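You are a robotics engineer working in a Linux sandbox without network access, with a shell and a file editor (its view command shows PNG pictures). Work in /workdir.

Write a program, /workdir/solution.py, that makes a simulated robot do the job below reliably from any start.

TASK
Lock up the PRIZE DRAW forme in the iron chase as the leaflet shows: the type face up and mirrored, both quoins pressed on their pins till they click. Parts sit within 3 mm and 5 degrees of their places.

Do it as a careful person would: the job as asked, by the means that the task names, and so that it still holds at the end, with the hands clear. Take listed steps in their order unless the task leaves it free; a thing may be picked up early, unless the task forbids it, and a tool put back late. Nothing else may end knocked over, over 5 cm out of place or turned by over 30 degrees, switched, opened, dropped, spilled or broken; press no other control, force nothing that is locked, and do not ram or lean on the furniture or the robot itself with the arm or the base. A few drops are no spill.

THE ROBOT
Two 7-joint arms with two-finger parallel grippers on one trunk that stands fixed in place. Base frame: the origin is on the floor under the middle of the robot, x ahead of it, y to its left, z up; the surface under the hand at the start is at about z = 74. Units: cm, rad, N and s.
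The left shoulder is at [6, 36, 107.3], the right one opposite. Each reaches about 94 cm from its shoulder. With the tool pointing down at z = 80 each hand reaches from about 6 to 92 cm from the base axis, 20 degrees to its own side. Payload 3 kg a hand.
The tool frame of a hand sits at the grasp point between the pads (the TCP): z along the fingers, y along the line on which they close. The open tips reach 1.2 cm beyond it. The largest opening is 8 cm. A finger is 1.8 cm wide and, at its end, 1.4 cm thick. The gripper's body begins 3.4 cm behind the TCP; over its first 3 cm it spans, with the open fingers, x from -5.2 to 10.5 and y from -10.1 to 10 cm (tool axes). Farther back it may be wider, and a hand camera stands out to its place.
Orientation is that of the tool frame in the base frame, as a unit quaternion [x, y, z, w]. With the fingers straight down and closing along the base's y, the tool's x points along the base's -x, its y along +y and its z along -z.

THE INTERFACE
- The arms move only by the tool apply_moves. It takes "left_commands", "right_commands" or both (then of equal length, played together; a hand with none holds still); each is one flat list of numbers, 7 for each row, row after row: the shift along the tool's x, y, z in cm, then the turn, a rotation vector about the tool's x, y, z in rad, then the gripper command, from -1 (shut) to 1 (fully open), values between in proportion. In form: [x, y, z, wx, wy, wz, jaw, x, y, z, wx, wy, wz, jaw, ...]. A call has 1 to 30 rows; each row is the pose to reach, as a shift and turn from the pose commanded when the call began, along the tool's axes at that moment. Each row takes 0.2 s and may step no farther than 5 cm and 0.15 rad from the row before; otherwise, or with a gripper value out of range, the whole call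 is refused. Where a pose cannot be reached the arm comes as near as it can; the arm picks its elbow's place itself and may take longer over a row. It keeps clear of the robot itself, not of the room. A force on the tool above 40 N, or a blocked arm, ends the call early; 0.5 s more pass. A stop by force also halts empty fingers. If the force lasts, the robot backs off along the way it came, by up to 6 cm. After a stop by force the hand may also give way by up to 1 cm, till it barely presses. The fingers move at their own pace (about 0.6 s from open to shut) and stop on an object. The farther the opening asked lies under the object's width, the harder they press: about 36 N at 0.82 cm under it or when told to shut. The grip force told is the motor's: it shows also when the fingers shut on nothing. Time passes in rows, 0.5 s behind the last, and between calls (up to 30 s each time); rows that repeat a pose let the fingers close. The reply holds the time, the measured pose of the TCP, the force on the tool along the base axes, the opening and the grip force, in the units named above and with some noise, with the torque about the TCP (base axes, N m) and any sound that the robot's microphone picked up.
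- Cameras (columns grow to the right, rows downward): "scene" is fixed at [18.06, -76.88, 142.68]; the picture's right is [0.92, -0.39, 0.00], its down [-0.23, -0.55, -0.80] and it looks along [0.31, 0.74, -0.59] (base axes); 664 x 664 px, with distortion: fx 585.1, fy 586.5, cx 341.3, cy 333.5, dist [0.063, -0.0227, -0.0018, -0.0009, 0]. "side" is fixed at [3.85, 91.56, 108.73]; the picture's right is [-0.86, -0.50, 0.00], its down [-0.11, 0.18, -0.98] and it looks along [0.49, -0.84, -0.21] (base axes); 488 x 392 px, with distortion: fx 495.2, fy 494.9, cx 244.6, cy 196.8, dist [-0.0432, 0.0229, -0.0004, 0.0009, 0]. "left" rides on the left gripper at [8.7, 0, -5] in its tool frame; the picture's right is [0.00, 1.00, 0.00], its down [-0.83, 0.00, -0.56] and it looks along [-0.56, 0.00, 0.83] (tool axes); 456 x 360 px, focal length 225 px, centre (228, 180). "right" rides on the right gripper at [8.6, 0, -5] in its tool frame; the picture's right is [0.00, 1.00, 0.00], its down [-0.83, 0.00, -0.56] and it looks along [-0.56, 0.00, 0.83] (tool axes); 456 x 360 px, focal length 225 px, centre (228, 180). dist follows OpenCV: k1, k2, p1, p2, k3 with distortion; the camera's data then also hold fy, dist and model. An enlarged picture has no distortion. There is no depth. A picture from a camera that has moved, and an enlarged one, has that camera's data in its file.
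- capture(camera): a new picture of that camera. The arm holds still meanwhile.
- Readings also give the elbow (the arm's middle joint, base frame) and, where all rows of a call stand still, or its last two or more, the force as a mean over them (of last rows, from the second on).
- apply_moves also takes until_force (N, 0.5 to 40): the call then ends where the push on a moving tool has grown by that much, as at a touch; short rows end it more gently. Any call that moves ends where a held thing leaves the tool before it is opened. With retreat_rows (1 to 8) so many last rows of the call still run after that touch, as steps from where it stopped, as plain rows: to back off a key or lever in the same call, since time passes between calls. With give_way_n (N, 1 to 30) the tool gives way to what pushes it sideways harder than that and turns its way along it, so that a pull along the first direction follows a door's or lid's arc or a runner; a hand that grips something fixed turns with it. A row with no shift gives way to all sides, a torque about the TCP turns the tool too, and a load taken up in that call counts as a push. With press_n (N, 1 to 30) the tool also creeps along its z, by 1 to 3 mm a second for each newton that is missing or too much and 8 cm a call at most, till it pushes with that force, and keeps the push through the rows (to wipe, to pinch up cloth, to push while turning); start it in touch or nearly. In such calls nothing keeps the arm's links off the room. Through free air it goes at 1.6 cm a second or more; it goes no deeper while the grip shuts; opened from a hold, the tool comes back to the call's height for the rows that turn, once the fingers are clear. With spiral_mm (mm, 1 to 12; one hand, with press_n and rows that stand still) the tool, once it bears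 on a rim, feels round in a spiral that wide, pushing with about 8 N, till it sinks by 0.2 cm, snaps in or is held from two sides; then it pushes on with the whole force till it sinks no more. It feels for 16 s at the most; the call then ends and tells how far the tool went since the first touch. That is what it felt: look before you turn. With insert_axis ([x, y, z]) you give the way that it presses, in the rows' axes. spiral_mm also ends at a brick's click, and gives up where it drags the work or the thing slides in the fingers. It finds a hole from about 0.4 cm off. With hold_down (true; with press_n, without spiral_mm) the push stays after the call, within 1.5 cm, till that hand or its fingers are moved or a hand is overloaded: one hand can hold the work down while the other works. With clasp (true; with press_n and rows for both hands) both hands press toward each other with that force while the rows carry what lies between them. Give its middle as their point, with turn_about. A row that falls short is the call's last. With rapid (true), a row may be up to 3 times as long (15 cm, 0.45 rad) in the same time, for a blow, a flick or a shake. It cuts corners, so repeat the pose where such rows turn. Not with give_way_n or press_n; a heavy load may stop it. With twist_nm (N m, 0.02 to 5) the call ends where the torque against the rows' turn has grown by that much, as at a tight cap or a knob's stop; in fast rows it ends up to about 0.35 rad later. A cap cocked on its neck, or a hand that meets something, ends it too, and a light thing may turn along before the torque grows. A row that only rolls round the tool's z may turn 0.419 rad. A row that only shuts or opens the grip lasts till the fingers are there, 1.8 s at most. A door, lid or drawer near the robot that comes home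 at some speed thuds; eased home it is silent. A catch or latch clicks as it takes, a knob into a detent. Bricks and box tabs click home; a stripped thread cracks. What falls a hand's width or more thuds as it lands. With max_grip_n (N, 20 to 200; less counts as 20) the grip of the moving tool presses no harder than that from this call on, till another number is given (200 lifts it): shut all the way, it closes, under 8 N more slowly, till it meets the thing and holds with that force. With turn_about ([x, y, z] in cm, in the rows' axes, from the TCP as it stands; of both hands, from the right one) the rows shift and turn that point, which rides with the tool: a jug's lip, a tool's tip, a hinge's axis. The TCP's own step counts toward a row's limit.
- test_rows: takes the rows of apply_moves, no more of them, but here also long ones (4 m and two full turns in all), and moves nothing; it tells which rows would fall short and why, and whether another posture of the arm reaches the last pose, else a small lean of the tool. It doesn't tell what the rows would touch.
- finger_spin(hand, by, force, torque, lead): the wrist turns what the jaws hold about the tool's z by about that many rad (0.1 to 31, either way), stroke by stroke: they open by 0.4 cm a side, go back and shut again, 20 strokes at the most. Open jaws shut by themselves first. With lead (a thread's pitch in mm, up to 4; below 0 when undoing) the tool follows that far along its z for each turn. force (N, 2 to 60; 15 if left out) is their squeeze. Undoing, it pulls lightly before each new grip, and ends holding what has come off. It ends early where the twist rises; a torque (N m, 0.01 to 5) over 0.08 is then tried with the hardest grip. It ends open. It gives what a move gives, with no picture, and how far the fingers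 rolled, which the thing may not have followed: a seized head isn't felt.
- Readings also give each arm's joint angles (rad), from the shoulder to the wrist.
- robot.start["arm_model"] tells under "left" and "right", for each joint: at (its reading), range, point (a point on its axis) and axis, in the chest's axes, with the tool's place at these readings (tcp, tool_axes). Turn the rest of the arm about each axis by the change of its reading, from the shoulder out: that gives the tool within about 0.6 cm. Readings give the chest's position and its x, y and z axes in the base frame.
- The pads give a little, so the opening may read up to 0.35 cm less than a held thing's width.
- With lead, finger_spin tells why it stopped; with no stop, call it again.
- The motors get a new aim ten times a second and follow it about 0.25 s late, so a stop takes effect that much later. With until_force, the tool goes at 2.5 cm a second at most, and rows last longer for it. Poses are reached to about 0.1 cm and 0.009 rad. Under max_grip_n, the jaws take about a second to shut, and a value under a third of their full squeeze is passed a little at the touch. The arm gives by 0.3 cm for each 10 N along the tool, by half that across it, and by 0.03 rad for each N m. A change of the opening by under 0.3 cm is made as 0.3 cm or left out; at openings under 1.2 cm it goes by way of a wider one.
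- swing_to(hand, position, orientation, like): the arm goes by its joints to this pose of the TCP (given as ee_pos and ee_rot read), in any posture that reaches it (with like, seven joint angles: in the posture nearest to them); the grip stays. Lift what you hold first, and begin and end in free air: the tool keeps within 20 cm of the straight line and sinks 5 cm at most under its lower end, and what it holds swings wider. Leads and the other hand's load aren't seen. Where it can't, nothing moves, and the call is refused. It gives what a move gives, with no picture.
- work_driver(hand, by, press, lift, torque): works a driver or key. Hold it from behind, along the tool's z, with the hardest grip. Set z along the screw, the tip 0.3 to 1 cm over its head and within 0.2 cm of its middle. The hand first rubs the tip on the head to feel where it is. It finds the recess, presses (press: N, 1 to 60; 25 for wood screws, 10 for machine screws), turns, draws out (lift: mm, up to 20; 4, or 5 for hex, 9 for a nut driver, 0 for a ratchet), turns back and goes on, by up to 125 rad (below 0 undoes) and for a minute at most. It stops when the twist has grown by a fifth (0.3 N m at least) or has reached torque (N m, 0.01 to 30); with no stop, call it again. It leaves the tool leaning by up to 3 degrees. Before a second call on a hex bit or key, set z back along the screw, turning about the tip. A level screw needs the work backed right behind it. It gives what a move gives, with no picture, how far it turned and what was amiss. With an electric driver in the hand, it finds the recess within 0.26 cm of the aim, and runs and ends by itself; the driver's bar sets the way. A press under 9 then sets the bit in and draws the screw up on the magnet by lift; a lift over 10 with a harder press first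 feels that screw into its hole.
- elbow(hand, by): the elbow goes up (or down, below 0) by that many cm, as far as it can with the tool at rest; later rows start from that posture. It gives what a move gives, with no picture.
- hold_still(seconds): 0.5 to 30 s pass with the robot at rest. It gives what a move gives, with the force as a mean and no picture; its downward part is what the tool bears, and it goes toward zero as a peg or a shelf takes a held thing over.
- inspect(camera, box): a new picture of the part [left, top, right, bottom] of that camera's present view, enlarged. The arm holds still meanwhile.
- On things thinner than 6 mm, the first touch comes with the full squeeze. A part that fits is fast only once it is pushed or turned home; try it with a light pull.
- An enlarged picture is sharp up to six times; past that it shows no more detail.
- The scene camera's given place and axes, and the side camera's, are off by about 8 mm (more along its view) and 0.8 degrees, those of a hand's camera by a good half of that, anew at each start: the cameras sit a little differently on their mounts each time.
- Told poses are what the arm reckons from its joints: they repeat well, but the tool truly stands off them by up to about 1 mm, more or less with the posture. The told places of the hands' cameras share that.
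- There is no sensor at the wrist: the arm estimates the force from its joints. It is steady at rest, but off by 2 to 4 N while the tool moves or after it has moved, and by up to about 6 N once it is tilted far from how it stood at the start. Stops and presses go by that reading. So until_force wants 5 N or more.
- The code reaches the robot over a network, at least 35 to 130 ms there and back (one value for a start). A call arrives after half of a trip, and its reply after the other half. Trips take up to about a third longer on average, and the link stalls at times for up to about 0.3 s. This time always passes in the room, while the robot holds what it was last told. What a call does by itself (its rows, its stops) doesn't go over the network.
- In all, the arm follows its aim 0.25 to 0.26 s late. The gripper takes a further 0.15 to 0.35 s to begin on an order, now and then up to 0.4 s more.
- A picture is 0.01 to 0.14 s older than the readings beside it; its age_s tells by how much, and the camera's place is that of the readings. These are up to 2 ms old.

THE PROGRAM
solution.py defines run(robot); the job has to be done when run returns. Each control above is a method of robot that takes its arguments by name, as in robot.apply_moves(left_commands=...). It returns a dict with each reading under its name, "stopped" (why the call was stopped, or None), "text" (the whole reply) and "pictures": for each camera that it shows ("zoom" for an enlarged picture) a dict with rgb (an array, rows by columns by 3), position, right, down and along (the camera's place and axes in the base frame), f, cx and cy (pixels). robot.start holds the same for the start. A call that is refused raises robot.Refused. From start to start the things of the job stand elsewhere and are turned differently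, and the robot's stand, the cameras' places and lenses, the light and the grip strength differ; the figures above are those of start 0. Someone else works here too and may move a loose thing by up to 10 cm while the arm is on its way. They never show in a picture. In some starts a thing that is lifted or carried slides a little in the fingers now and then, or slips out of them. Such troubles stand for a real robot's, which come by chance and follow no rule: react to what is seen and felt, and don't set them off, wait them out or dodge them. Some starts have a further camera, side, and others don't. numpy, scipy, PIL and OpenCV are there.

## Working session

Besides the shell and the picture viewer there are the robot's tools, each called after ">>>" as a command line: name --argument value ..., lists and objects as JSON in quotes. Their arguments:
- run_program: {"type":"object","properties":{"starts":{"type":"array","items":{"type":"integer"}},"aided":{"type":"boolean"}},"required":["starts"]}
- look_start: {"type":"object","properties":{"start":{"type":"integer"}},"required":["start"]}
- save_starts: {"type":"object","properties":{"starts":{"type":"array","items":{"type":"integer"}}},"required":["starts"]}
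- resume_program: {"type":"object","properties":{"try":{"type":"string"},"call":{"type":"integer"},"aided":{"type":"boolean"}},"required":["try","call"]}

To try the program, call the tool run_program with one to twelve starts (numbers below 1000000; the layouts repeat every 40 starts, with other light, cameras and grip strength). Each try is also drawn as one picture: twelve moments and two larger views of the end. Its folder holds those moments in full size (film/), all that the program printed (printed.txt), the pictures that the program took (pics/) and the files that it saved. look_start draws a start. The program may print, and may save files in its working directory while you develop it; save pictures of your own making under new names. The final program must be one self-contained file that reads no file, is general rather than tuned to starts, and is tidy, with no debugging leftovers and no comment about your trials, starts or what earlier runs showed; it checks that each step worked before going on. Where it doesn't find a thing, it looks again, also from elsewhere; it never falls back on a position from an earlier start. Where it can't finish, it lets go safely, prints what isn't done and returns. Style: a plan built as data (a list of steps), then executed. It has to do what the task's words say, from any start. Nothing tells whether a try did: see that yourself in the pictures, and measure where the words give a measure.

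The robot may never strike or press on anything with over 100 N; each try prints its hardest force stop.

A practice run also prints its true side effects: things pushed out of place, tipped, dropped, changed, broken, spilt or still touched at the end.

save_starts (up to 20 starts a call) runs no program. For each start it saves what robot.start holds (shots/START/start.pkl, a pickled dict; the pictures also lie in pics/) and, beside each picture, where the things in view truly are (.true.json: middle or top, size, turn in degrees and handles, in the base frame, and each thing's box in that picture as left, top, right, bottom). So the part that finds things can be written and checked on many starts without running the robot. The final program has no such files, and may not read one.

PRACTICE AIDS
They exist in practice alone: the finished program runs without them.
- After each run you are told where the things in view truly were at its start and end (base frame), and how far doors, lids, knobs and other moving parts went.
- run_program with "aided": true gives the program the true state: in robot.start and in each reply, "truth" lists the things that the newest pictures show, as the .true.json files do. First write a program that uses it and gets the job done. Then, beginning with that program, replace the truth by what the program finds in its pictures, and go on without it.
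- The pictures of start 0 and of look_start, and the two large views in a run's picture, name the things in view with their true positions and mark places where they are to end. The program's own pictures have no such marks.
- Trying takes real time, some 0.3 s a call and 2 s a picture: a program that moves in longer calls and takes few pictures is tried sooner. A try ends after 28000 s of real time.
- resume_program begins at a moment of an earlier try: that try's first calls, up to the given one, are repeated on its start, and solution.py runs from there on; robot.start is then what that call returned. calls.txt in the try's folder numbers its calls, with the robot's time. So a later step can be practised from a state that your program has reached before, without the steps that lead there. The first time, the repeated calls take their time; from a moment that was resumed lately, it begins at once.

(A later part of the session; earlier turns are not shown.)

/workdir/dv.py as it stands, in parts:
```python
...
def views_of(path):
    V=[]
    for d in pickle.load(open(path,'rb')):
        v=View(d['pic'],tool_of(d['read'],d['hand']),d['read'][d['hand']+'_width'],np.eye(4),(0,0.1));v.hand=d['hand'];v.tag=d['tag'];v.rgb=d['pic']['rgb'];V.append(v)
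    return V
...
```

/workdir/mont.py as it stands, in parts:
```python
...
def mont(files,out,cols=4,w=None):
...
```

```bash
cd /workdir && ls -la && cat build.py && cat src/p1_model.py
```

```text
total 124
drwxr-xr-x  8 agent agent  4096 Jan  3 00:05 .
drwxr-xr-x 22 root  root   4096 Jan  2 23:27 ..
-rw-r--r--  1 agent agent  2027 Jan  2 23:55 base.py
-rw-r--r--  1 agent agent   233 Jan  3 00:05 build.py
-rw-r--r--  1 agent agent  6529 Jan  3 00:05 cal.pkl
-rw-r--r--  1 agent agent   248 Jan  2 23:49 cal0.npy
-rw-r--r--  1 agent agent  4519 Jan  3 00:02 collect1.py
-rw-r--r--  1 agent agent  1535 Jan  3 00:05 dv.py
-rw-r--r--  1 agent agent  3551 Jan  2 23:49 fitchase.py
-rw-r--r--  1 agent agent  2669 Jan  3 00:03 glyphs.py
-rw-r--r--  1 agent agent 24363 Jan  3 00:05 lib.py
-rw-r--r--  1 agent agent   638 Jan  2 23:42 mont.py
drwxr-xr-x  2 agent agent  4096 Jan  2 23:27 pics
drwxr-xr-x 21 agent agent  4096 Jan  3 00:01 runs
drwxr-xr-x 22 agent agent  4096 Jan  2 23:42 shots
-rw-r--r--  1 agent agent   176 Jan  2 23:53 show.py
-rw-r--r--  1 agent agent  4519 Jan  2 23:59 solution.py
drwxr-xr-x  2 agent agent  4096 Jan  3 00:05 src
-rw-r--r--  1 agent agent  1018 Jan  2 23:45 st.py
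drwxr-xr-x  3 agent agent  4096 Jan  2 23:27 start0
-rw-r--r--  1 agent agent  1540 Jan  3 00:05 t_cal.py
drwxr-xr-x  2 agent agent  4096 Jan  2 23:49 v
import glob,sys
src=''.join(open(f).read() for f in sorted(glob.glob('src/p*.py')))
open('lib.py','w').write(src)
if len(sys.argv)>1:
    open('solution.py','w').write(src+''.join(open(f).read() for f in sys.argv[1:] if f!='final'))
"""Lock up the PRIZE DRAW forme in the chase.

The leaflet's steps are the list PLAN. Every thing is a box model that is fitted to the hand cameras' pictures.
Poses are 4 x 4 matrices, lengths are in cm and angles in rad.
"""
import itertools
import math
from dataclasses import dataclass

import cv2
import numpy as np
from scipy.optimize import least_squares
from scipy.spatial.transform import Rotation

X, Y, Z = np.eye(3)
PI = math.pi


# ---------------------------------------------------------------- geometry

def shift(offset):
    pose = np.eye(4)
    pose[:3, 3] = offset
    return pose


def turn(vector):
    pose = np.eye(4)
    pose[:3, :3] = cv2.Rodrigues(np.array(vector, float))[0]
    return pose


def inverse(pose):
    return np.linalg.inv(pose)


def carry(pose, points):
    return np.asarray(points) @ pose[:3, :3].T + pose[:3, 3]


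def where(pose):
    return pose[:3, 3].copy()


def moved_to(pose, place):
    return shift(np.asarray(place) - where(pose)) @ pose


def turned(pose, vector, about=None):
    """The pose turned by a rotation vector of the base frame, about a point or about itself."""
    about = where(pose) if about is None else about
    return shift(about) @ turn(vector) @ shift(-about) @ pose


def turn_between(start, end):
    return Rotation.from_matrix(end[:3, :3] @ start[:3, :3].T).as_rotvec()


def length(vector):
    return float(np.linalg.norm(vector))


def unit(vectors):
    return vectors / (np.linalg.norm(vectors, axis=-1, keepdims=True) + 1e-12)


def heading(vector):
    return math.atan2(vector[1], vector[0])


def bearing(angle):
    return np.array([math.cos(angle), math.sin(angle), 0.0])


def wrap(angle):
    return (angle + PI) % (2 * PI) - PI


def ramp(value, zero, one):
    return np.clip((value - zero) / (one - zero), 0, 1)


def upper_axis(pose):
    """The direction, in the base frame, of the box's face that looks upward most."""
    axis = int(np.argmax(abs(pose[2, :3])))
    return pose[:3, axis] * np.sign(pose[2, axis])


def slope(pose):
    return math.acos(min(1.0, upper_axis(pose)[2]))


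def levelled(pose):
    return turned(pose, unit(np.cross(upper_axis(pose), Z)) * slope(pose))


CORNERS = np.array(list(itertools.product((-1, 1), repeat=3)), float)


@dataclass(eq=False)
class Box:
    pose: np.ndarray
    half: np.ndarray

    def distance(self, points):
        """How far the points lie outside the box; below zero inside."""
        out = abs((points - self.pose[:3, 3]) @ self.pose[:3, :3]) - self.half
        return np.linalg.norm(np.maximum(out, 0), axis=-1) + np.minimum(out.max(-1), 0)

    def span(self, points, rays):
        """Where the lines points + t * rays enter and leave the box, as values of t."""
        start = (points - self.pose[:3, 3]) @ self.pose[:3, :3]
        way = rays @ self.pose[:3, :3] + 1e-9
        low, high = (-self.half - start) / way, (self.half - start) / way
        return np.minimum(low, high).max(-1), np.maximum(low, high).min(-1)

    def hides(self, points, eye):
        enter, leave = self.span(points, eye - points)
        return (enter < leave) & (leave > 0) & (enter < 1)

    def top(self, points):
        """The height of the box over or under each point."""
        enter, leave = self.span(points, Z)
        return np.where(enter < leave, points[..., 2] + leave, -np.inf)

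    def grown(self, by):
        return Box(self.pose, self.half + by)


def block(frame, low, high):
    """The box between two opposite corners, given in a frame."""
    low, high = np.array(low, float), np.array(high, float)
    return Box(frame @ shift((low + high) / 2), abs(high - low) / 2)


def skin(half, step):
    """Points all over a box's surface."""
    grid = np.stack(np.meshgrid(*[np.linspace(-h, h, math.ceil(2 * h / step) + 1) for h in half]), -1).reshape(-1, 3)
    return grid[(abs(grid) > half - 1e-6).any(1)]


# ---------------------------------------------------------------- what the things look like

class Shape:
    """A box with marks on its top, as points on its edges and faces that can be looked for in a picture."""

    MASK_CELL = 0.02

    def __init__(self, size, stuff, marks=(), ink=None, relief=0.0, twins=()):
        self.half = np.array(size, float) / 2
        self.radius = length(self.half)
        self.stuff, self.ink, self.relief = stuff, ink, relief
        self.twins = [np.eye(4)] + [turn(PI * axis) for axis in twins]
        self.is_bar = max(size) > 8
        self.skin = skin(self.half, max(0.45, self.radius / 20))
        self.mask = np.zeros((400, 400), np.uint8)
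        self.edges, self.spots = np.zeros((0, 14)), np.zeros((0, 8))
        self.add_box(-self.half, self.half - relief * Z)
        self.add_marks([np.reshape(loop, (-1, 2)) / 100 for loop in marks])
        self.add_faces()

    def marked(self, points, mask=None):
        cell = np.clip(np.rint(points[..., :2] / self.MASK_CELL).astype(int) + 200, 0, 399)
        return (self.mask if mask is None else mask)[cell[..., 1], cell[..., 0]] > 0

    def add_edge(self, start, end, first, second, is_mark=False):
        """Rows of: point, direction, the normals of the two faces that meet there, is a mark's edge, weight."""
        size = length(end - start)
        count = int(np.clip(round(size / 0.55), 1, 16))
        weight = size if size < 2.5 else math.sqrt(2.5 * size)
        rows = [np.r_[start + (end - start) * (k + 0.5) / count, unit(end - start), first, second, is_mark,
                      weight / count] for k in range(count)]
        self.edges = np.vstack([self.edges, rows])

    def add_box(self, low, high):
        middle, half = (low + high) / 2, (high - low) / 2
        for (along, one, two), a, b in itertools.product(((X, Y, Z), (Y, Z, X), (Z, X, Y)), (-1, 1), (-1, 1)):
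            centre = middle + (a * one + b * two) * half
            self.add_edge(centre - along * half, centre + along * half, a * one, b * two)

    def add_marks(self, loops):
        if loops:
            cv2.fillPoly(self.mask, [np.rint(loop / self.MASK_CELL + 200).astype(np.int32) for loop in loops], 1)
        for loop in loops:
            loop = np.c_[loop, np.full(len(loop), self.half[2])]
            for start, end in zip(loop, np.roll(loop, -1, 0)):
                out = unit(np.cross(end - start, Z))
                self.add_edge(start, end, Z, -out if self.marked((start + end) / 2 + 0.06 * out) else out, True)

    def add_faces(self):
        """Rows of: point, normal, is inked, area."""
        margin = np.ones((9, 9), np.uint8)
        inside, around = cv2.erode(self.mask, margin), cv2.dilate(self.mask, margin)
        for axis, side in itertools.product(range(3), (-1, 1)):
            is_face = axis == 2 and side == 1 and self.ink is not None
            counts = np.clip(np.rint(2 * self.half / (0.42 if is_face else 0.9)), 2, 12).astype(int)
            counts[axis] = 1
            lines = [((np.arange(n) + 0.5) / n * 2 - 1) * (h - 0.1) for n, h in zip(counts, self.half)]
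            points = np.stack(np.meshgrid(*lines), -1).reshape(-1, 3)
            points[:, axis] = side * self.half[axis]
            area = 4 * self.half.prod() / self.half[axis] / len(points)
            if is_face:
                points = points[self.marked(points, inside) == self.marked(points, around)]
            rows = [np.r_[point, side * np.eye(3)[axis], is_face and self.marked(point), area] for point in points]
            self.spots = np.vstack([self.spots, rows])

    def solids(self, pose):
        return [Box(pose, self.half)]

    def edge_weights(self, eye):
        """How much each edge point counts from an eye (or several) in the shape's frame."""
        points, is_mark = self.edges[:, :3], self.edges[:, 12] > 0
        rays = unit(eye[..., None, :] - points)
        first, second = (rays * self.edges[:, 6:9]).sum(-1), (rays * self.edges[:, 9:12]).sum(-1)
        seen = np.where(np.minimum(first, second) > 0.02, 0.5, 1.0) * (np.maximum(first, second) > 0.02)
        if self.relief:
            rise = (self.half[2] - points[:, 2]) / np.maximum(rays[..., 2], 0.01)
            seen = seen * ~self.marked(points + rays * rise[..., None])
        return np.where(is_mark, ramp(first, 0.12, 0.3), seen) * self.edges[:, 13]

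    def spot_weights(self, eye):
        facing = (unit(eye[..., None, :] - self.spots[:, :3]) * self.spots[:, 3:6]).sum(-1)
        return np.where(facing > 0.15, facing, 0) * self.spots[:, 7]


class ChaseShape(Shape):
    """The chase: a floor and four walls. Its origin is the middle of the floor's top; y points to the head."""

    def __init__(self):
        super().__init__((2 * OUTER[0], 2 * OUTER[1], WALL_HEIGHT + FLOOR_THICKNESS), 'iron')
        self.edges = self.edges[:0]
        self.spots = self.spots[self.spots[:, 5] > 0]
        for (along, out), side in itertools.product(((X, Y), (Y, X)), (-1, 1)):
            for half, height, normal in ((OUTER, WALL_HEIGHT, side * out), (INNER, WALL_HEIGHT, -side * out),
                                         (INNER, 0, -side * out)):
                centre = side * out * half + height * Z
                self.add_edge(centre - along * half, centre, Z, normal)
                self.add_edge(centre, centre + along * half, Z, normal)

    def solids(self, pose):
        walls = [block(pose, side * out * INNER - along * OUTER, (side * out + along) * OUTER + WALL_HEIGHT * Z)
                 for (along, out), side in itertools.product(((X, Y), (Y, X)), (-1, 1))]
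        return walls + [block(pose, -OUTER - FLOOR_THICKNESS * Z, OUTER)]

    def edge_weights(self, eye):
        """The edges of the dark wall faces count most."""
        facing = (unit(eye[..., None, :] - self.edges[:, :3]) * self.edges[:, 9:12]).sum(-1)
        on_rim = self.edges[:, 2] > 0
        return np.where(facing > 0.1, np.where(on_rim, 1, 0.4), 0.6 * on_rim) * self.edges[:, 13]


INNER = np.array([11.96, 8.34, 0])
OUTER = INNER + [1.32, 1.32, 0]
WALL_HEIGHT, FLOOR_THICKNESS, STONE_THICKNESS = 1.5, 0.4, 1.2
BODY, TYPE_HEIGHT, SPACE_HEIGHT, RELIEF = 5.06, 2.33, 1.6, 0.22
QUOIN_WIDTH, QUOIN_HEIGHT = 1.62, 2.2

# Block width, then the outlines of the mirrored face as x, y, x, y, ... in tenths of a millimetre.
LETTERS = {
    'P': (3.1, [136, 235, -35, 235, -80, 222, -110, 197, -130, 155, -138, 90, -122, 2, -90, -35, -40, -50, 27, -50,
                27, -235, 136, -235], [26, 149, -8, 147, -25, 125, -25, 62, -10, 40, 26, 37]),
    'R': (3.3, [145, 235, -50, 235, -101, 222, -132, 190, -146, 125, -139, 56, -120, 26, -93, 12, -121, -5, -136, -42,
                -136, -235, -19, -235, -19, -40, -5, -22, 26, -22, 26, -235, 145, -235],
          [25, 148, -15, 147, -29, 125, -28, 85, -12, 63, 25, 62]),
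    'I': (1.8, [70, 235, -70, 235, -70, -235, 70, -235]),
    'Z': (2.9, [-124, 235, -124, 149, 7, -151, -119, -151, -119, -235, 125, -235, 125, -149, -6, 151, 110, 151,
                110, 235]),
    'E': (2.7, [-105, 235, -105, 148, 5, 148, 5, 51, -101, 51, -101, -33, 5, -33, 5, -146, -113, -146, -113, -235,
                115, -235, 115, 235]),
    'D': (3.5, [156, 235, -30, 235, -85, 227, -122, 206, -146, 172, -156, 122, -156, -122, -146, -172, -122, -206,
                -85, -227, -30, -235, 156, -235], [29, 155, -12, 154, -32, 130, -32, -130, -12, -154, 29, -155]),
    'A': (3.7, [-105, 235, -165, -235, -49, -235, -38, -160, 36, -160, 47, -235, 165, -235, 105, 235],
          [0, 160, 27, -82, -29, -82]),
    'W': (5.0, [-230, 235, -167, -235, -31, -235, 0, -15, 29, -235, 167, -235, 230, 235, 119, 235, 86, -55, 52, 235,
                -53, 235, -86, -55, -119, 235]),
}
STAR = [(79 if k % 2 else 184) * bearing(PI / 2 + k * PI / 5)[:2] for k in range(10)]
HOLE = [39 * bearing(k * PI / 5)[:2] for k in range(10)]

SHAPES = {name: Shape((width, BODY, TYPE_HEIGHT), 'maple', loops, 'black', RELIEF, [Z] if name == 'I' else [])
          for name, (width, *loops) in LETTERS.items()}
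SHAPES.update({
    'star': Shape((4.0, BODY, TYPE_HEIGHT), 'maple', [STAR], 'red', RELIEF),
    'quad': Shape((2.3, BODY, SPACE_HEIGHT), 'metal', twins=(X, Y, Z)),
    'long bar': Shape((23.9, 1.69, SPACE_HEIGHT), 'brown', twins=(X, Y, Z)),
    'short bar': Shape((2.11, 11.39, SPACE_HEIGHT), 'red', twins=(X, Y, Z)),
    'reglet': Shape((17.8, 1.27, SPACE_HEIGHT), 'maple', twins=(X, Y, Z)),
    'long quoin': Shape((5.0, QUOIN_WIDTH, QUOIN_HEIGHT), 'brass', [HOLE], 'dark', twins=[Z]),
    'short quoin': Shape((QUOIN_WIDTH, 3.65, QUOIN_HEIGHT), 'brass', [HOLE], 'dark', twins=[Z]),
})
CHASE = ChaseShape()
STONE = Shape((78.0, 30.0, STONE_THICKNESS), 'stone', twins=[Z])
```

```bash
cd /workdir && cat src/p2_vision.py && cat t_cal.py && cat dv.py && cat base.py && cat collect1.py && cat st.py
```

```text
# ---------------------------------------------------------------- pictures

def band(value, zero, low, high, end):
    return np.minimum(ramp(value, zero, low), ramp(value, end, high))


# How well a pixel suits a stuff, from its log brightness and its log ratios red / green and green / blue.
STUFFS = {
    'maple': lambda light, red, yellow: ramp(yellow, 0.15, 0.3),
    'brass': lambda light, red, yellow: ramp(yellow, 0.15, 0.3),
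    'brown': lambda light, red, yellow: ramp(red, 0.08, 0.16),
    'red': lambda light, red, yellow: ramp(red, 0.2, 0.4),
    'metal': lambda light, red, yellow: ramp(red + yellow, 0.5, 0.3),
    'iron': lambda light, red, yellow: ramp(red + yellow, 0.4, 0.2),
    'stone': lambda light, red, yellow: ramp(red + yellow, 0.4, 0.2),
    'black': lambda light, red, yellow: ramp(red + yellow, 0.5, 0.3),
    'dark': lambda light, red, yellow: ramp(light, 0, -0.4),
}


def finger_solids(tool, opening):
    """Each finger as its tip, its sloping shank and its root."""
    gap = opening / 2
    return [block(tool, (-wide, side * (gap + inner), low), (wide, side * (gap + outer), high))
            for side in (-1, 1) for wide, inner, outer, low, high in
            ((0.9, 0, 1.38, -0.7, 1.2), (1.0, 0.7, 2.0, -1.7, -0.7), (1.05, 1.1, 2.65, -3.4, -1.7))]


class View:
    """A picture of a hand camera. 'told' is the camera's told pose, 'mount' the correction to it."""

    BINS = 8

    def __init__(self, picture, tool, opening, mount, tint):
        axes = np.array([picture['right'], picture['down'], picture['along']], float).T
        self.told = shift(picture['position']) @ turn(Rotation.from_matrix(axes).as_rotvec())
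        self.focal = picture['f']
        self.centre = np.array([picture['cx'], picture['cy']]) - 0.5
        self.tool = tool
        self.fingers = [box.grown(0.08) for box in finger_solids(tool, opening)]
        log = np.log(cv2.GaussianBlur(picture['rgb'].astype(np.float32), (0, 0), 0.6) + 10)
        self.raw = np.dstack([log.mean(2), log[..., 0] - log[..., 1], log[..., 1] - log[..., 2]])
        self.size = np.array(self.raw.shape[1::-1])
        self.adjust(mount, tint)

    def adjust(self, mount, tint):
        self.pose = self.told @ mount
        self.eye = where(self.pose)
        self.image = self.raw - np.float32([np.median(self.raw[::4, ::4, 0]), *tint])
        self.cache = {}

    def project(self, points):
        local = (points - self.eye) @ self.pose[:3, :3]
        return local[..., :2] / np.maximum(local[..., 2:], 0.5) * self.focal + self.centre

    def pixel_size(self, point):
        return max((point - self.eye) @ self.pose[:3, 2], 3.0) / self.focal

    def shows(self, points, screens=()):
        pixels = self.project(points)
        seen = ((pixels > 2) & (pixels < self.size - 3)).all(-1)
        for box in itertools.chain(self.fingers, screens):
            seen &= ~box.hides(points, self.eye)
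        return seen

    def sample(self, pixels, image=None, outside=None):
        border = cv2.BORDER_REPLICATE if outside is None else cv2.BORDER_CONSTANT
        return cv2.remap(self.image if image is None else image, pixels.astype(np.float32), None, cv2.INTER_LINEAR,
                         borderMode=border, borderValue=outside or 0)

    def stuff(self, name):
        if name not in self.cache:
            self.cache[name] = STUFFS[name](*np.moveaxis(self.image, 2, 0)).astype(np.float32)
        return self.cache[name]

    def edge_maps(self, spread):
        """For each direction, how near each pixel is to an edge that runs across it."""
        if 'edges' not in self.cache:
            smooth = cv2.GaussianBlur(self.image, (0, 0), 0.7)
            down, right = np.gradient(smooth, axis=(0, 1))
            cosine, sine = (right ** 2 - down ** 2).sum(2), 2 * (right * down).sum(2)
            size = np.hypot(cosine, sine) ** 0.5
            size = ramp(size, 0.012, 0.05) * (size > 0.8 * cv2.dilate(size, np.ones((3, 3))))
            angle = np.arctan2(sine, cosine)
            self.cache['edges'] = [size * ramp(np.cos(angle - 2 * PI * k / self.BINS), 0.45, 0.85)
                                   for k in range(self.BINS)]
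        if spread not in self.cache:
            disc = cv2.getStructuringElement(cv2.MORPH_ELLIPSE, (2 * spread + 1,) * 2)
            self.cache[spread] = [cv2.GaussianBlur(cv2.dilate(edges, disc), (0, 0), 0.6 * spread)
                                  for edges in self.cache['edges']]
        return self.cache[spread]


def shared_out(weights):
    return weights / (weights.sum(-1, keepdims=True) + 1e-9)


def search(shape, view, centre, turns, reach, cell=0.3):
    """Slide the shape over a level square about the centre. Gives the best (score, pose) for each of the turns."""
    steps, extent = math.ceil(reach / cell), math.ceil((shape.radius + 3) / cell)
    line = np.arange(-steps - extent, steps + extent + 1) * cell
    pixels = view.project(centre + line[:, None, None] * X + line[None, :, None] * Y)
    maps = view.edge_maps(max(1, round(0.5 * cell / view.pixel_size(centre))))
    maps = maps + [view.stuff(shape.stuff), view.stuff(shape.ink or shape.stuff)]
    maps = np.stack([view.sample(pixels, image, outside=0.25) for image in maps])
    windows = np.lib.stride_tricks.sliding_window_view(maps, (2 * steps + 1,) * 2, axis=(1, 2))

    axes = np.array([pose[:3, :3] for pose in turns])
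    eye = view.eye - centre
    points = np.vstack([shape.edges[:, :3], shape.spots[:, :3]]) @ axes.transpose(0, 2, 1)
    on_edges = points[:, :len(shape.edges)] + centre
    run = view.project(on_edges + 0.1 * shape.edges[:, 3:6] @ axes.transpose(0, 2, 1)) - view.project(on_edges)
    bins = np.rint(np.arctan2(run[..., 0], -run[..., 1]) / PI * View.BINS).astype(int) % View.BINS
    layers = np.hstack([bins, np.tile(View.BINS + shape.spots[:, 6].astype(int), (len(turns), 1))])
    weights = np.hstack([0.6 * shared_out(shape.edge_weights(eye @ axes)),
                         0.4 * shared_out(shape.spot_weights(eye @ axes))]).astype(np.float32)
    level = eye + (points - eye) * (eye[2] / np.maximum(eye[2] - points[..., 2:], 1))
    cells = np.clip(np.rint(level[..., :2] / cell).astype(int) + extent, 0, 2 * extent)
    found = []
    for pose, layer, at, weight in zip(turns, layers, cells, weights):
        used = weight > 0
        scores = np.tensordot(weight[used], windows[layer[used], at[used, 0], at[used, 1]], 1)
        row, column = np.unravel_index(scores.argmax(), scores.shape)
        found.append((float(scores[row, column]),
                      moved_to(pose, centre + cell * ((row - steps) * X + (column - steps) * Y))))
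    return sorted(found, key=lambda item: -item[0])


class Outline:
    """The edge points of a shape that one view shows, and the picture's edges beside them."""

    def __init__(self, shape, pose, view, screens):
        weights = shape.edge_weights(carry(inverse(pose), view.eye))
        used = np.flatnonzero(weights > 0)
        used = used[view.shows(carry(pose, shape.edges[used, :3]), screens)]
        self.shape, self.view, self.screens = shape, view, screens
        self.edges, self.weights = shape.edges[used], weights[used]
        self.share = self.weights.sum() / weights.sum()
        self.pixel = view.pixel_size(carry(pose, self.edges[:, :3]).mean(0) if len(used) else where(pose))

    def match(self, pose, slack):
        """For each point: its place, the way across its edge, how far off the edge is seen, and how clearly."""
        view, axes = self.view, pose[:3, :3].T
        slack = max(slack, 0.7 * self.pixel)
        points, along = carry(pose, self.edges[:, :3]), self.edges[:, 3:6] @ axes
        is_mark = self.edges[:, 12:13] > 0
        across = unit(np.cross(along, points - view.eye))
        across *= np.sign((across * ((self.edges[:, 9:12] + self.edges[:, 6:9] * ~is_mark) @ axes)).sum(1))[:, None]
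        step = 0.6 * self.pixel
        count = math.ceil(2.2 * slack / step) + 4
        offsets = np.arange(-count, count + 1) * step
        pixels = view.project(points)
        out, run = [(view.project(points + 0.01 * way) - pixels)[:, None] * 100 for way in (across, along)]
        lines = pixels[:, None] + out * offsets[:, None]
        profile = sum(view.sample(lines + run * side) for side in (-0.12, -0.04, 0.04, 0.12)) / 4
        change = profile[:, 5:-1] - profile[:, 1:-5]
        inside = STUFFS[self.shape.stuff](*np.moveaxis(profile[:, :-6], 2, 0))
        size = np.where(is_mark, np.maximum(change @ [0.85, -0.1, 0.5], 0), np.linalg.norm(change, axis=2))
        clear = ramp(size, 0.02, 0.09) * (0.7 + 0.3 * ramp(size, 0.09, 0.35)) * np.where(is_mark, 1, 0.4 + 0.6 * inside)
        peaks = (size[:, 1:-1] >= size[:, :-2]) & (size[:, 1:-1] > size[:, 2:])
        offsets = offsets[4:-4]
        clear = clear[:, 1:-1] * peaks
        best = (clear * np.exp(-0.5 * (offsets / slack) ** 2)).argmax(1)
        rows = np.arange(len(best))
        before, at, after = (size[rows, best + k] for k in range(3))
        finer = np.clip(0.5 * (before - after) / np.minimum(before - 2 * at + after, -1e-6), -0.5, 0.5)
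        return points, across, offsets[best] + finer * step, clear[rows, best]

    def score(self, pose):
        """From 0 to 1: how much of the shape's edges and colours the picture bears out."""
        _, _, off, clear = self.match(pose, 0.05)
        edges = shared_out(self.weights) @ (clear * np.exp(-0.5 * (off / max(0.05, 0.7 * self.pixel)) ** 2))
        shape, view = self.shape, self.view
        points, inked = carry(pose, shape.spots[:, :3]), shape.spots[:, 6] > 0
        weights = shape.spot_weights(carry(inverse(pose), view.eye)) * view.shows(points, self.screens)
        colours = view.sample(view.project(points)[None])[0].T
        suits = np.where(inked, STUFFS[shape.ink or shape.stuff](*colours), STUFFS[shape.stuff](*colours))
        return float(edges * (0.15 + 0.85 * shared_out(weights) @ suits))


FREE = (1.0, 1.0, 0.5, 0.3, 0.3, 0.3)
LEVEL = (1.0, 1.0, 0.06, 1e-4, 1e-4, 0.3)


def fit(shape, pose, views, freedom=FREE, screens=(), slacks=(0.3, 0.2, 0.12, 0.06), frame=np.eye(4)):
    """Draw the pose to the pictures' edges. 'freedom' is how far it may shift and turn on the frame's axes."""
    first, outlines = pose, []
    axes = np.kron(np.eye(2), frame[:3, :3])
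    stiffness = axes @ np.diag(np.power(freedom, -2.0)) @ axes.T
    for number, slack in enumerate(slacks):
        if number in (0, len(slacks) - 1):
            outlines = [Outline(shape, pose, view, screens) for view in views]
            outlines = [outline for outline in outlines if len(outline.edges) > 5]
            if not outlines:
                return 0.0, pose
        points, across, off, clear = map(np.concatenate, zip(*[each.match(pose, slack) for each in outlines]))
        noise = np.concatenate([np.full(len(each.edges), math.hypot(0.4 * each.pixel, 0.015)) for each in outlines])
        trust = clear * np.concatenate([each.weights for each in outlines]) / (noise ** 2 + (0.3 * slack) ** 2)
        slopes = np.hstack([across, np.cross(points - where(pose), across)])
        strayed = np.r_[where(pose) - where(first), turn_between(first, pose)]
        step = np.zeros(6)
        for scale in (1.5, 0.7, 0.35, 0.25):
            weighted = slopes.T * (trust / (1 + (off - slopes @ step) ** 2 / ((scale * slack) ** 2 + noise ** 2)) ** 2)
            step = np.linalg.solve(weighted @ slopes + stiffness, weighted @ off - stiffness @ strayed)
        pose = shift(step[:3]) @ turned(pose, step[3:])
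    shares = np.array([outline.share for outline in outlines])
    worth = shared_out(shares / [outline.pixel + 0.03 for outline in outlines])
    return float(worth @ [outline.score(pose) for outline in outlines] * ramp(shares.sum(), 0.05, 0.35)), pose
from dv import *
def calib(V,verbose=True):
    t=time.time()
    sc,T=search(CHASE,V[0],np.array([56,4,75.6]),[turn(Z*(a-PI/2)) for a in np.radians(np.arange(-20,21,2))],24,.4)[0]
    s0=sc;sc,T=fit(CHASE,T,V[:1],(1,1,1,1e-4,1e-4,.3),slacks=(.4,.3,.15,.08))
    M=[];S=[]
    for v in V:
        if Outline(CHASE,T,v,()).share<.5: continue
        _,Tv=search(CHASE,v,where(T),[T],2,.2)[0]
        sc,Tv=fit(CHASE,Tv,[v],(1,1,1,.02,.02,.02),slacks=(.4,.3,.2,.12,.06));S.append(round(sc,2))
        o=Outline(CHASE,Tv,v,());P,A,off,cl=o.match(Tv,.05)
        n=unit(np.cross(o.edges[:,3:6]@Tv[:3,:3].T,P+A*off[:,None]-v.eye))@v.pose[:3,:3]
        M.append((v,o.edges[:,:3],n,np.sqrt(cl*o.weights/o.weights.max())))
    def un(x): return shift(x[:3])@turned(T,Z*x[3]),{h:shift(x[k:k+3])@turn(x[k+3:k+6]) for h,k in(('right',4),('left',10))}
    def res(x):
        C,m=un(x)
        return np.concatenate([(carry(inverse(v.told@m[v.hand])@C,P)*n).sum(1)*w/.03 for v,P,n,w in M]+[x[4:]/np.tile([.45]*3+[.008]*3,2)])
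    r=least_squares(res,np.zeros(16),loss='soft_l1',x_scale='jac')
    C,m=un(r.x)
    if verbose: print(round(s0,2),S,where(C),round(heading(C[:3,1]),4),r.x[4:7],r.x[7:10]*1e3,r.x[10:13],round(np.median(abs(r.fun))*.03,3),round(time.time()-t,1))
    return C,m
if __name__=='__main__':
    out={}
    for s in [0]+S12:
        V=views_of(f'runs/009_start{s}/D.pkl') if s else [v for v in views_of('runs/005_start0/D.pkl') if v.tag=='chase']
        print(s,end=' ');out[s]=calib(V)
    pickle.dump(out,open('cal.pkl','wb'))
import os
os.environ['OMP_NUM_THREADS']='1';os.environ['OPENBLAS_NUM_THREADS']='1'
from lib import *
import pickle,time,glob,sys,re
from mont import mont
from st import truth
np.set_printoptions(suppress=True,linewidth=170,precision=3)
def tool_of(r,h): return shift(r[h+'_ee_pos'])@turn(Rotation.from_quat(r[h+'_ee_rot']).as_rotvec())
def views_of(path):
    V=[]
    for d in pickle.load(open(path,'rb')):
        v=View(d['pic'],tool_of(d['read'],d['hand']),d['read'][d['hand']+'_width'],np.eye(4),(0,0.1));v.hand=d['hand'];v.tag=d['tag'];v.rgb=d['pic']['rgb'];V.append(v)
    return V
def draw(v,items,k=2,crop=None):
    im=cv2.resize(v.rgb[...,::-1],None,fx=k,fy=k,interpolation=cv2.INTER_CUBIC)
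    for it in items:
        sh,T=it[:2]
        w=sh.edge_weights(carry(inverse(T),v.eye))
        for u in (v.project(carry(T,sh.edges[w>0,:3]))+.5)*k-.5:
            if abs(u).max()<1e4: cv2.circle(im,tuple(np.rint(u).astype(int)),1,(0,255,0),-1)
        if len(it)>2: cv2.putText(im,it[2],tuple((np.clip(v.project(where(T)),-1e3,1e3)*k).astype(int)),0,.5,(255,255,0),1)
    if crop is not None:
        u=(v.project(crop[0])+.5)*k;r=int(crop[1]/v.pixel_size(crop[0])*k)
        im=cv2.resize(cv2.getRectSubPix(im,(2*r,2*r),tuple(map(float,u))),(240,240),interpolation=cv2.INTER_AREA)
    return im
NAMES={'star ornament':'star','metal quad':'quad','long furniture bar':'long bar','short furniture bar':'short bar','thin reglet':'reglet',**{f'letter {c.lower()} block':c for c in 'PRIZEDAW'}}
S12=[1,3,5,7,9,10,11,12,13,14,15,16]
import numpy as np, cv2, pickle
from scipy.spatial.transform import Rotation as Rot
DOWN=np.array([[-1.,0,0],[0,1,0],[0,0,-1]])
def Rz(a): return Rot.from_rotvec([0,0,a]).as_matrix()
def Ry(a): return Rot.from_rotvec([0,a,0]).as_matrix()
def Rx(a): return Rot.from_rotvec([a,0,0]).as_matrix()
class Arm:
    def __init__(s,robot,name):
        s.r=robot;s.n=name;s.jaw=1.
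        s.p=np.array(robot.start[name+'_ee_pos'],float);s.R=Rot.from_quat(robot.start[name+'_ee_rot']).as_matrix()
    def go(s,p,R=None,jaw=None,step=4.,hold=0,**kw):
        p=np.array(p,float);R=s.R if R is None else R
        if jaw is not None: s.jaw=jaw
        d=s.R.T@(p-s.p);w=Rot.from_matrix(s.R.T@R).as_rotvec()
        n=min(30-hold,max(1,int(np.ceil(max(np.linalg.norm(d)/step,np.linalg.norm(w)/.14)))))
        rows=[]
        for k in list(range(1,n+1))+[n]*hold: rows+=list(d*k/n)+list(w*k/n)+[s.jaw]
        r=s.r.apply_moves(**{s.n+'_commands':[float(x) for x in rows]},**kw)
        m=np.array(r[s.n+'_ee_pos'],float);M=Rot.from_quat(r[s.n+'_ee_rot']).as_matrix()
        if r['stopped'] and 'line' in r['stopped']:
            e=(p-s.p)/np.linalg.norm(p-s.p);s.p=s.p+e*((m-s.p)@e)
        elif r['stopped'] or 'out of reach' in r['text']:
            print('!!',r['stopped'],'short' );s.p=m;s.R=M
        elif 'press_n' in kw: s.p=m
        else: s.p=p;s.R=R
        s.m=m
        return r
CAMP=np.array([8.72,0,-4.97]); CAMT=np.arcsin(.5625)
def campose(pos,yaw=0.,lean=0.):
    "tool pose with the camera at pos, looking down (lean: away from straight down, toward the fingers)"
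    R=Rz(yaw)@Ry(CAMT-lean)@DOWN
    return np.array(pos)-R@CAMP,R
def zoom_at(robot,arm,P,z):
    Rc=arm.R@np.array([[0,1,0],[-np.cos(CAMT),0,-np.sin(CAMT)],[-np.sin(CAMT),0,np.cos(CAMT)]]).T
    q=Rc.T@(np.array(P)-arm.p-arm.R@CAMP)
    u,v=228+224.8*q[0]/q[2],180+224.8*q[1]/q[2]
    w,h=228/z,180/z
    u=np.clip(u,w,456-w);v=np.clip(v,h,360-h)
    return robot.inspect(camera=arm.n,box=[int(round(x)) for x in(u-w,v-h,u+w,v+h)])['pictures']['zoom']
import numpy as np, cv2, pickle
from scipy.spatial.transform import Rotation as Rot
DOWN=np.array([[-1.,0,0],[0,1,0],[0,0,-1]])
def Rz(a): return Rot.from_rotvec([0,0,a]).as_matrix()
def Ry(a): return Rot.from_rotvec([0,a,0]).as_matrix()
def Rx(a): return Rot.from_rotvec([a,0,0]).as_matrix()
class Arm:
    def __init__(s,robot,name):
        s.r=robot;s.n=name;s.jaw=1.
        s.p=np.array(robot.start[name+'_ee_pos'],float);s.R=Rot.from_quat(robot.start[name+'_ee_rot']).as_matrix()
    def go(s,p,R=None,jaw=None,step=4.,hold=0,**kw):
        p=np.array(p,float);R=s.R if R is None else R
        if jaw is not None: s.jaw=jaw
        d=s.R.T@(p-s.p);w=Rot.from_matrix(s.R.T@R).as_rotvec()
        n=min(30-hold,max(1,int(np.ceil(max(np.linalg.norm(d)/step,np.linalg.norm(w)/.14)))))
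        rows=[]
        for k in list(range(1,n+1))+[n]*hold: rows+=list(d*k/n)+list(w*k/n)+[s.jaw]
        r=s.r.apply_moves(**{s.n+'_commands':[float(x) for x in rows]},**kw)
        m=np.array(r[s.n+'_ee_pos'],float);M=Rot.from_quat(r[s.n+'_ee_rot']).as_matrix()
        if r['stopped'] and 'line' in r['stopped']:
            e=(p-s.p)/np.linalg.norm(p-s.p);s.p=s.p+e*((m-s.p)@e)
        elif r['stopped'] or 'out of reach' in r['text']:
            print('!!',r['stopped'],'short' );s.p=m;s.R=M
        elif 'press_n' in kw: s.p=m
        else: s.p=p;s.R=R
        s.m=m
        return r
CAMP=np.array([8.72,0,-4.97]); CAMT=np.arcsin(.5625)
def campose(pos,yaw=0.,lean=0.):
    "tool pose with the camera at pos, looking down (lean: away from straight down, toward the fingers)"
    R=Rz(yaw)@Ry(CAMT-lean)@DOWN
    return np.array(pos)-R@CAMP,R
def zoom_at(robot,arm,P,z):
    Rc=arm.R@np.array([[0,1,0],[-np.cos(CAMT),0,-np.sin(CAMT)],[-np.sin(CAMT),0,np.cos(CAMT)]]).T
    q=Rc.T@(np.array(P)-arm.p-arm.R@CAMP)
    u,v=228+224.8*q[0]/q[2],180+224.8*q[1]/q[2]
    w,h=228/z,180/z
    u=np.clip(u,w,456-w);v=np.clip(v,h,360-h)
    return robot.inspect(camera=arm.n,box=[int(round(x)) for x in(u-w,v-h,u+w,v+h)])['pictures']['zoom']
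import time
def project(p,P):
    R=np.array([p['right'],p['down'],p['along']]).T
    q=(P-p['position'])@R
    return q[...,:2]/q[...,2:]*p['f']+[p['cx']-.5,p['cy']-.5]
def find_chase(p):
    f=np.log(p['rgb'].astype(np.float32)+12)
    g=np.dstack([f.mean(2),f[...,0]-f[...,2]])
    best=(-9,)
    s=.15;ax=np.arange(-34,34,s)
    X,Y=np.meshgrid(ax,ax,indexing='ij')
    for a in np.radians(np.arange(-12,13,2)):
        P=np.stack([X,Y,0*X],-1)@Rz(a).T+[54,4,77.1]
        uv=project(p,P).astype(np.float32)
        I=cv2.GaussianBlur(cv2.remap(g,uv,None,cv2.INTER_LINEAR,borderMode=cv2.BORDER_REPLICATE),(0,0),.7)
        S=1
        for k,(h,l) in enumerate([(8.35,23.9),(11.96,16.7)]):
            G=np.gradient(I[...,0],axis=k)*(I[...,1]<.5)
            ks=(int(l/s)|1,1) if k==0 else (1,int(l/s)|1)
            dil=lambda A,n:cv2.dilate(A,np.ones((n,1) if k==0 else (1,n)))
            for sg in(1,-1):
                dark=cv2.blur(dil(np.clip(-sg*G/.08,0,1),7),ks);light=cv2.blur(dil(np.clip(sg*G/.05,0,1),3),ks)
                S=S*(.1+np.roll(dark,-sg*round((h-.4)/s),k))*(.3+np.roll(light,-sg*round(h/s),k))
        i=np.unravel_index(S.argmax(),S.shape)
        if S[i]**.125>best[0]: best=(S[i]**.125,P[i],a)
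    return best
def run(robot):
    R=Arm(robot,'right');L=Arm(robot,'left')
    D=[];T=[0,0]
    def view(tag,arm,cam,yaw,lean,targets):
        t0=time.time()
        p,Rr=campose(cam,yaw,lean);r=arm.go(p,Rr,step=4.8)
        t1=time.time()
        for P,z in targets:
            D.append(dict(tag=tag,hand=arm.n,read={k:v for k,v in r.items() if k not in('pictures',)},pic=zoom_at(robot,arm,P,z)))
        T[0]+=t1-t0;T[1]+=time.time()-t1
        return D[-1]['pic']
    L.go([40,48,108],step=4.8)
    p=view('first',R,[52,2,116],.9,.1,[([52,2,75],1)])
    sc,c,a=find_chase(p);print(round(float(sc),3),c,a)
    view('cal',R,c+[0,-6,37],.9,.1,[(c,2)])
    view('cal',R,c+[-9,0,21],0,.6,[(c,1)])
    view('cal',R,c+[3,-11,21],2.0,.6,[(c,1)])
    view('sur',R,c+[0,-14,37],1.57,.0,[(c+[-9,-14,-1],2.2),(c+[9,-14,-1],2.2),(c,1)])
    view('sur',R,c+[0,-32,37],1.57,.0,[(c+[-9,-33,-1],2.2),(c+[9,-33,-1],2.2),(c,1)])
    R.go([40,-42,108],step=4.8)
    view('sur',L,c+[0,32,37],-1.57,.0,[(c+[-9,33,-1],2.2),(c+[9,33,-1],2.2),(c,1)])
    view('sur',L,c+[0,12,37],-1.57,.0,[(c+[-9,12,-1],2.2),(c+[9,12,-1],2.2),(c,1)])
    view('cal',L,c+[3,11,21],-2.0,.6,[(c,1)])
    view('cal',L,c+[-9,0,21],0,.6,[(c,1)])
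    print(np.round(T))
    pickle.dump(D,open('D.pkl','wb'))
import json,glob,pickle,numpy as np
def truth(s):
    T={}
    for f in glob.glob(f'shots/{s}/pics/*.true.json'):
        for t in json.load(open(f))['things']: T[(t['name'],tuple(t['centre']))]=t
    return list(T.values())
if __name__=='__main__':
    sz={}
    P=[]
    for s in range(20):
        T=truth(s); st=pickle.load(open(f'shots/{s}/start.pkl','rb'))
        print(s,len(T),st['left_ee_pos'],st['right_ee_pos'],[ (c,p['rgb'].shape[:2],round(p['f'])) for c,p in st['pictures'].items()], st['chest position'])
        for h in('left','right'): print('    ',h,np.round(st['pictures'][h]['position']-st[h+'_ee_pos'],2),st['pictures'][h]['along'],st[h+'_ee_rot'],end='')
        print('\n    tilted',[(t['name'][:9],t['centre'],t['tilt']) for t in T if t['tilt']], set(t['foot_top_z'][0] for t in T))
        for t in T: sz.setdefault(t['name'],set()).add(tuple(t['size'])); P.append((t['name'],*t['centre']))
    for n in sz:
        a=np.array([p[1:] for p in P if p[0]==n]); print(n,sz[n],a.min(0),a.max(0))
```

View /workdir/start0/pics/000_scene.png

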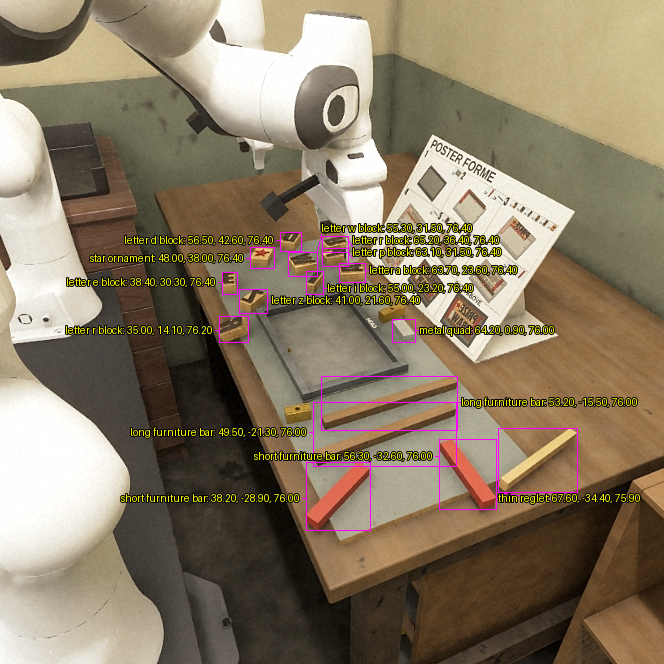

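```bash
cd /workdir && cat mont.py && ls v runs && cat > t1.py <<'E'
from dv import *
V=views_of('runs/009_start14/D.pkl')
print([(v.tag,v.hand,round(v.focal)) for v in V])
mont([v.rgb[...,::-1] for v in V[:12]],'v/a.png',4,456)
E
python3 t1.py
```

```text
import sys, cv2, numpy as np
def mont(files,out,cols=4,w=None):
    ims=[cv2.imread(f) if isinstance(f,str) else f for f in files]
    if w: ims=[cv2.resize(i,(w,int(i.shape[0]*w/i.shape[1])),interpolation=cv2.INTER_AREA if w<i.shape[1] else cv2.INTER_CUBIC) for i in ims]
    H=max(i.shape[0] for i in ims);W=max(i.shape[1] for i in ims)
    R=(len(ims)+cols-1)//cols
    M=np.zeros((R*H,cols*W,3),np.uint8)
    for k,i in enumerate(ims):
        M[k//cols*H:k//cols*H+i.shape[0],k%cols*W:k%cols*W+i.shape[1]]=i
    cv2.imwrite(out,M)
if __name__=='__main__':
    mont(sys.argv[4:],sys.argv[1],int(sys.argv[2]),int(sys.argv[3]) or None)
runs:
002_start0
003_start0
004_start0
005_start0
006_start0
007_start0
008_start0
009_start1
009_start10
009_start11
009_start12
009_start13
009_start14
009_start15
009_start16
009_start3
009_start5
009_start7
009_start9

v:
m.png
m2.png
[('first', 'right', 225), ('cal', 'right', 450), ('cal', 'right', 225), ('cal', 'right', 225), ('sur', 'right', 494), ('sur', 'right', 494), ('sur', 'right', 225), ('sur', 'right', 494), ('sur', 'right', 494), ('sur', 'right', 225), ('sur', 'left', 494), ('sur', 'left', 494), ('sur', 'left', 225), ('sur', 'left', 494), ('sur', 'left', 494), ('sur', 'left', 225), ('cal', 'left', 225), ('cal', 'left', 225)]
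```

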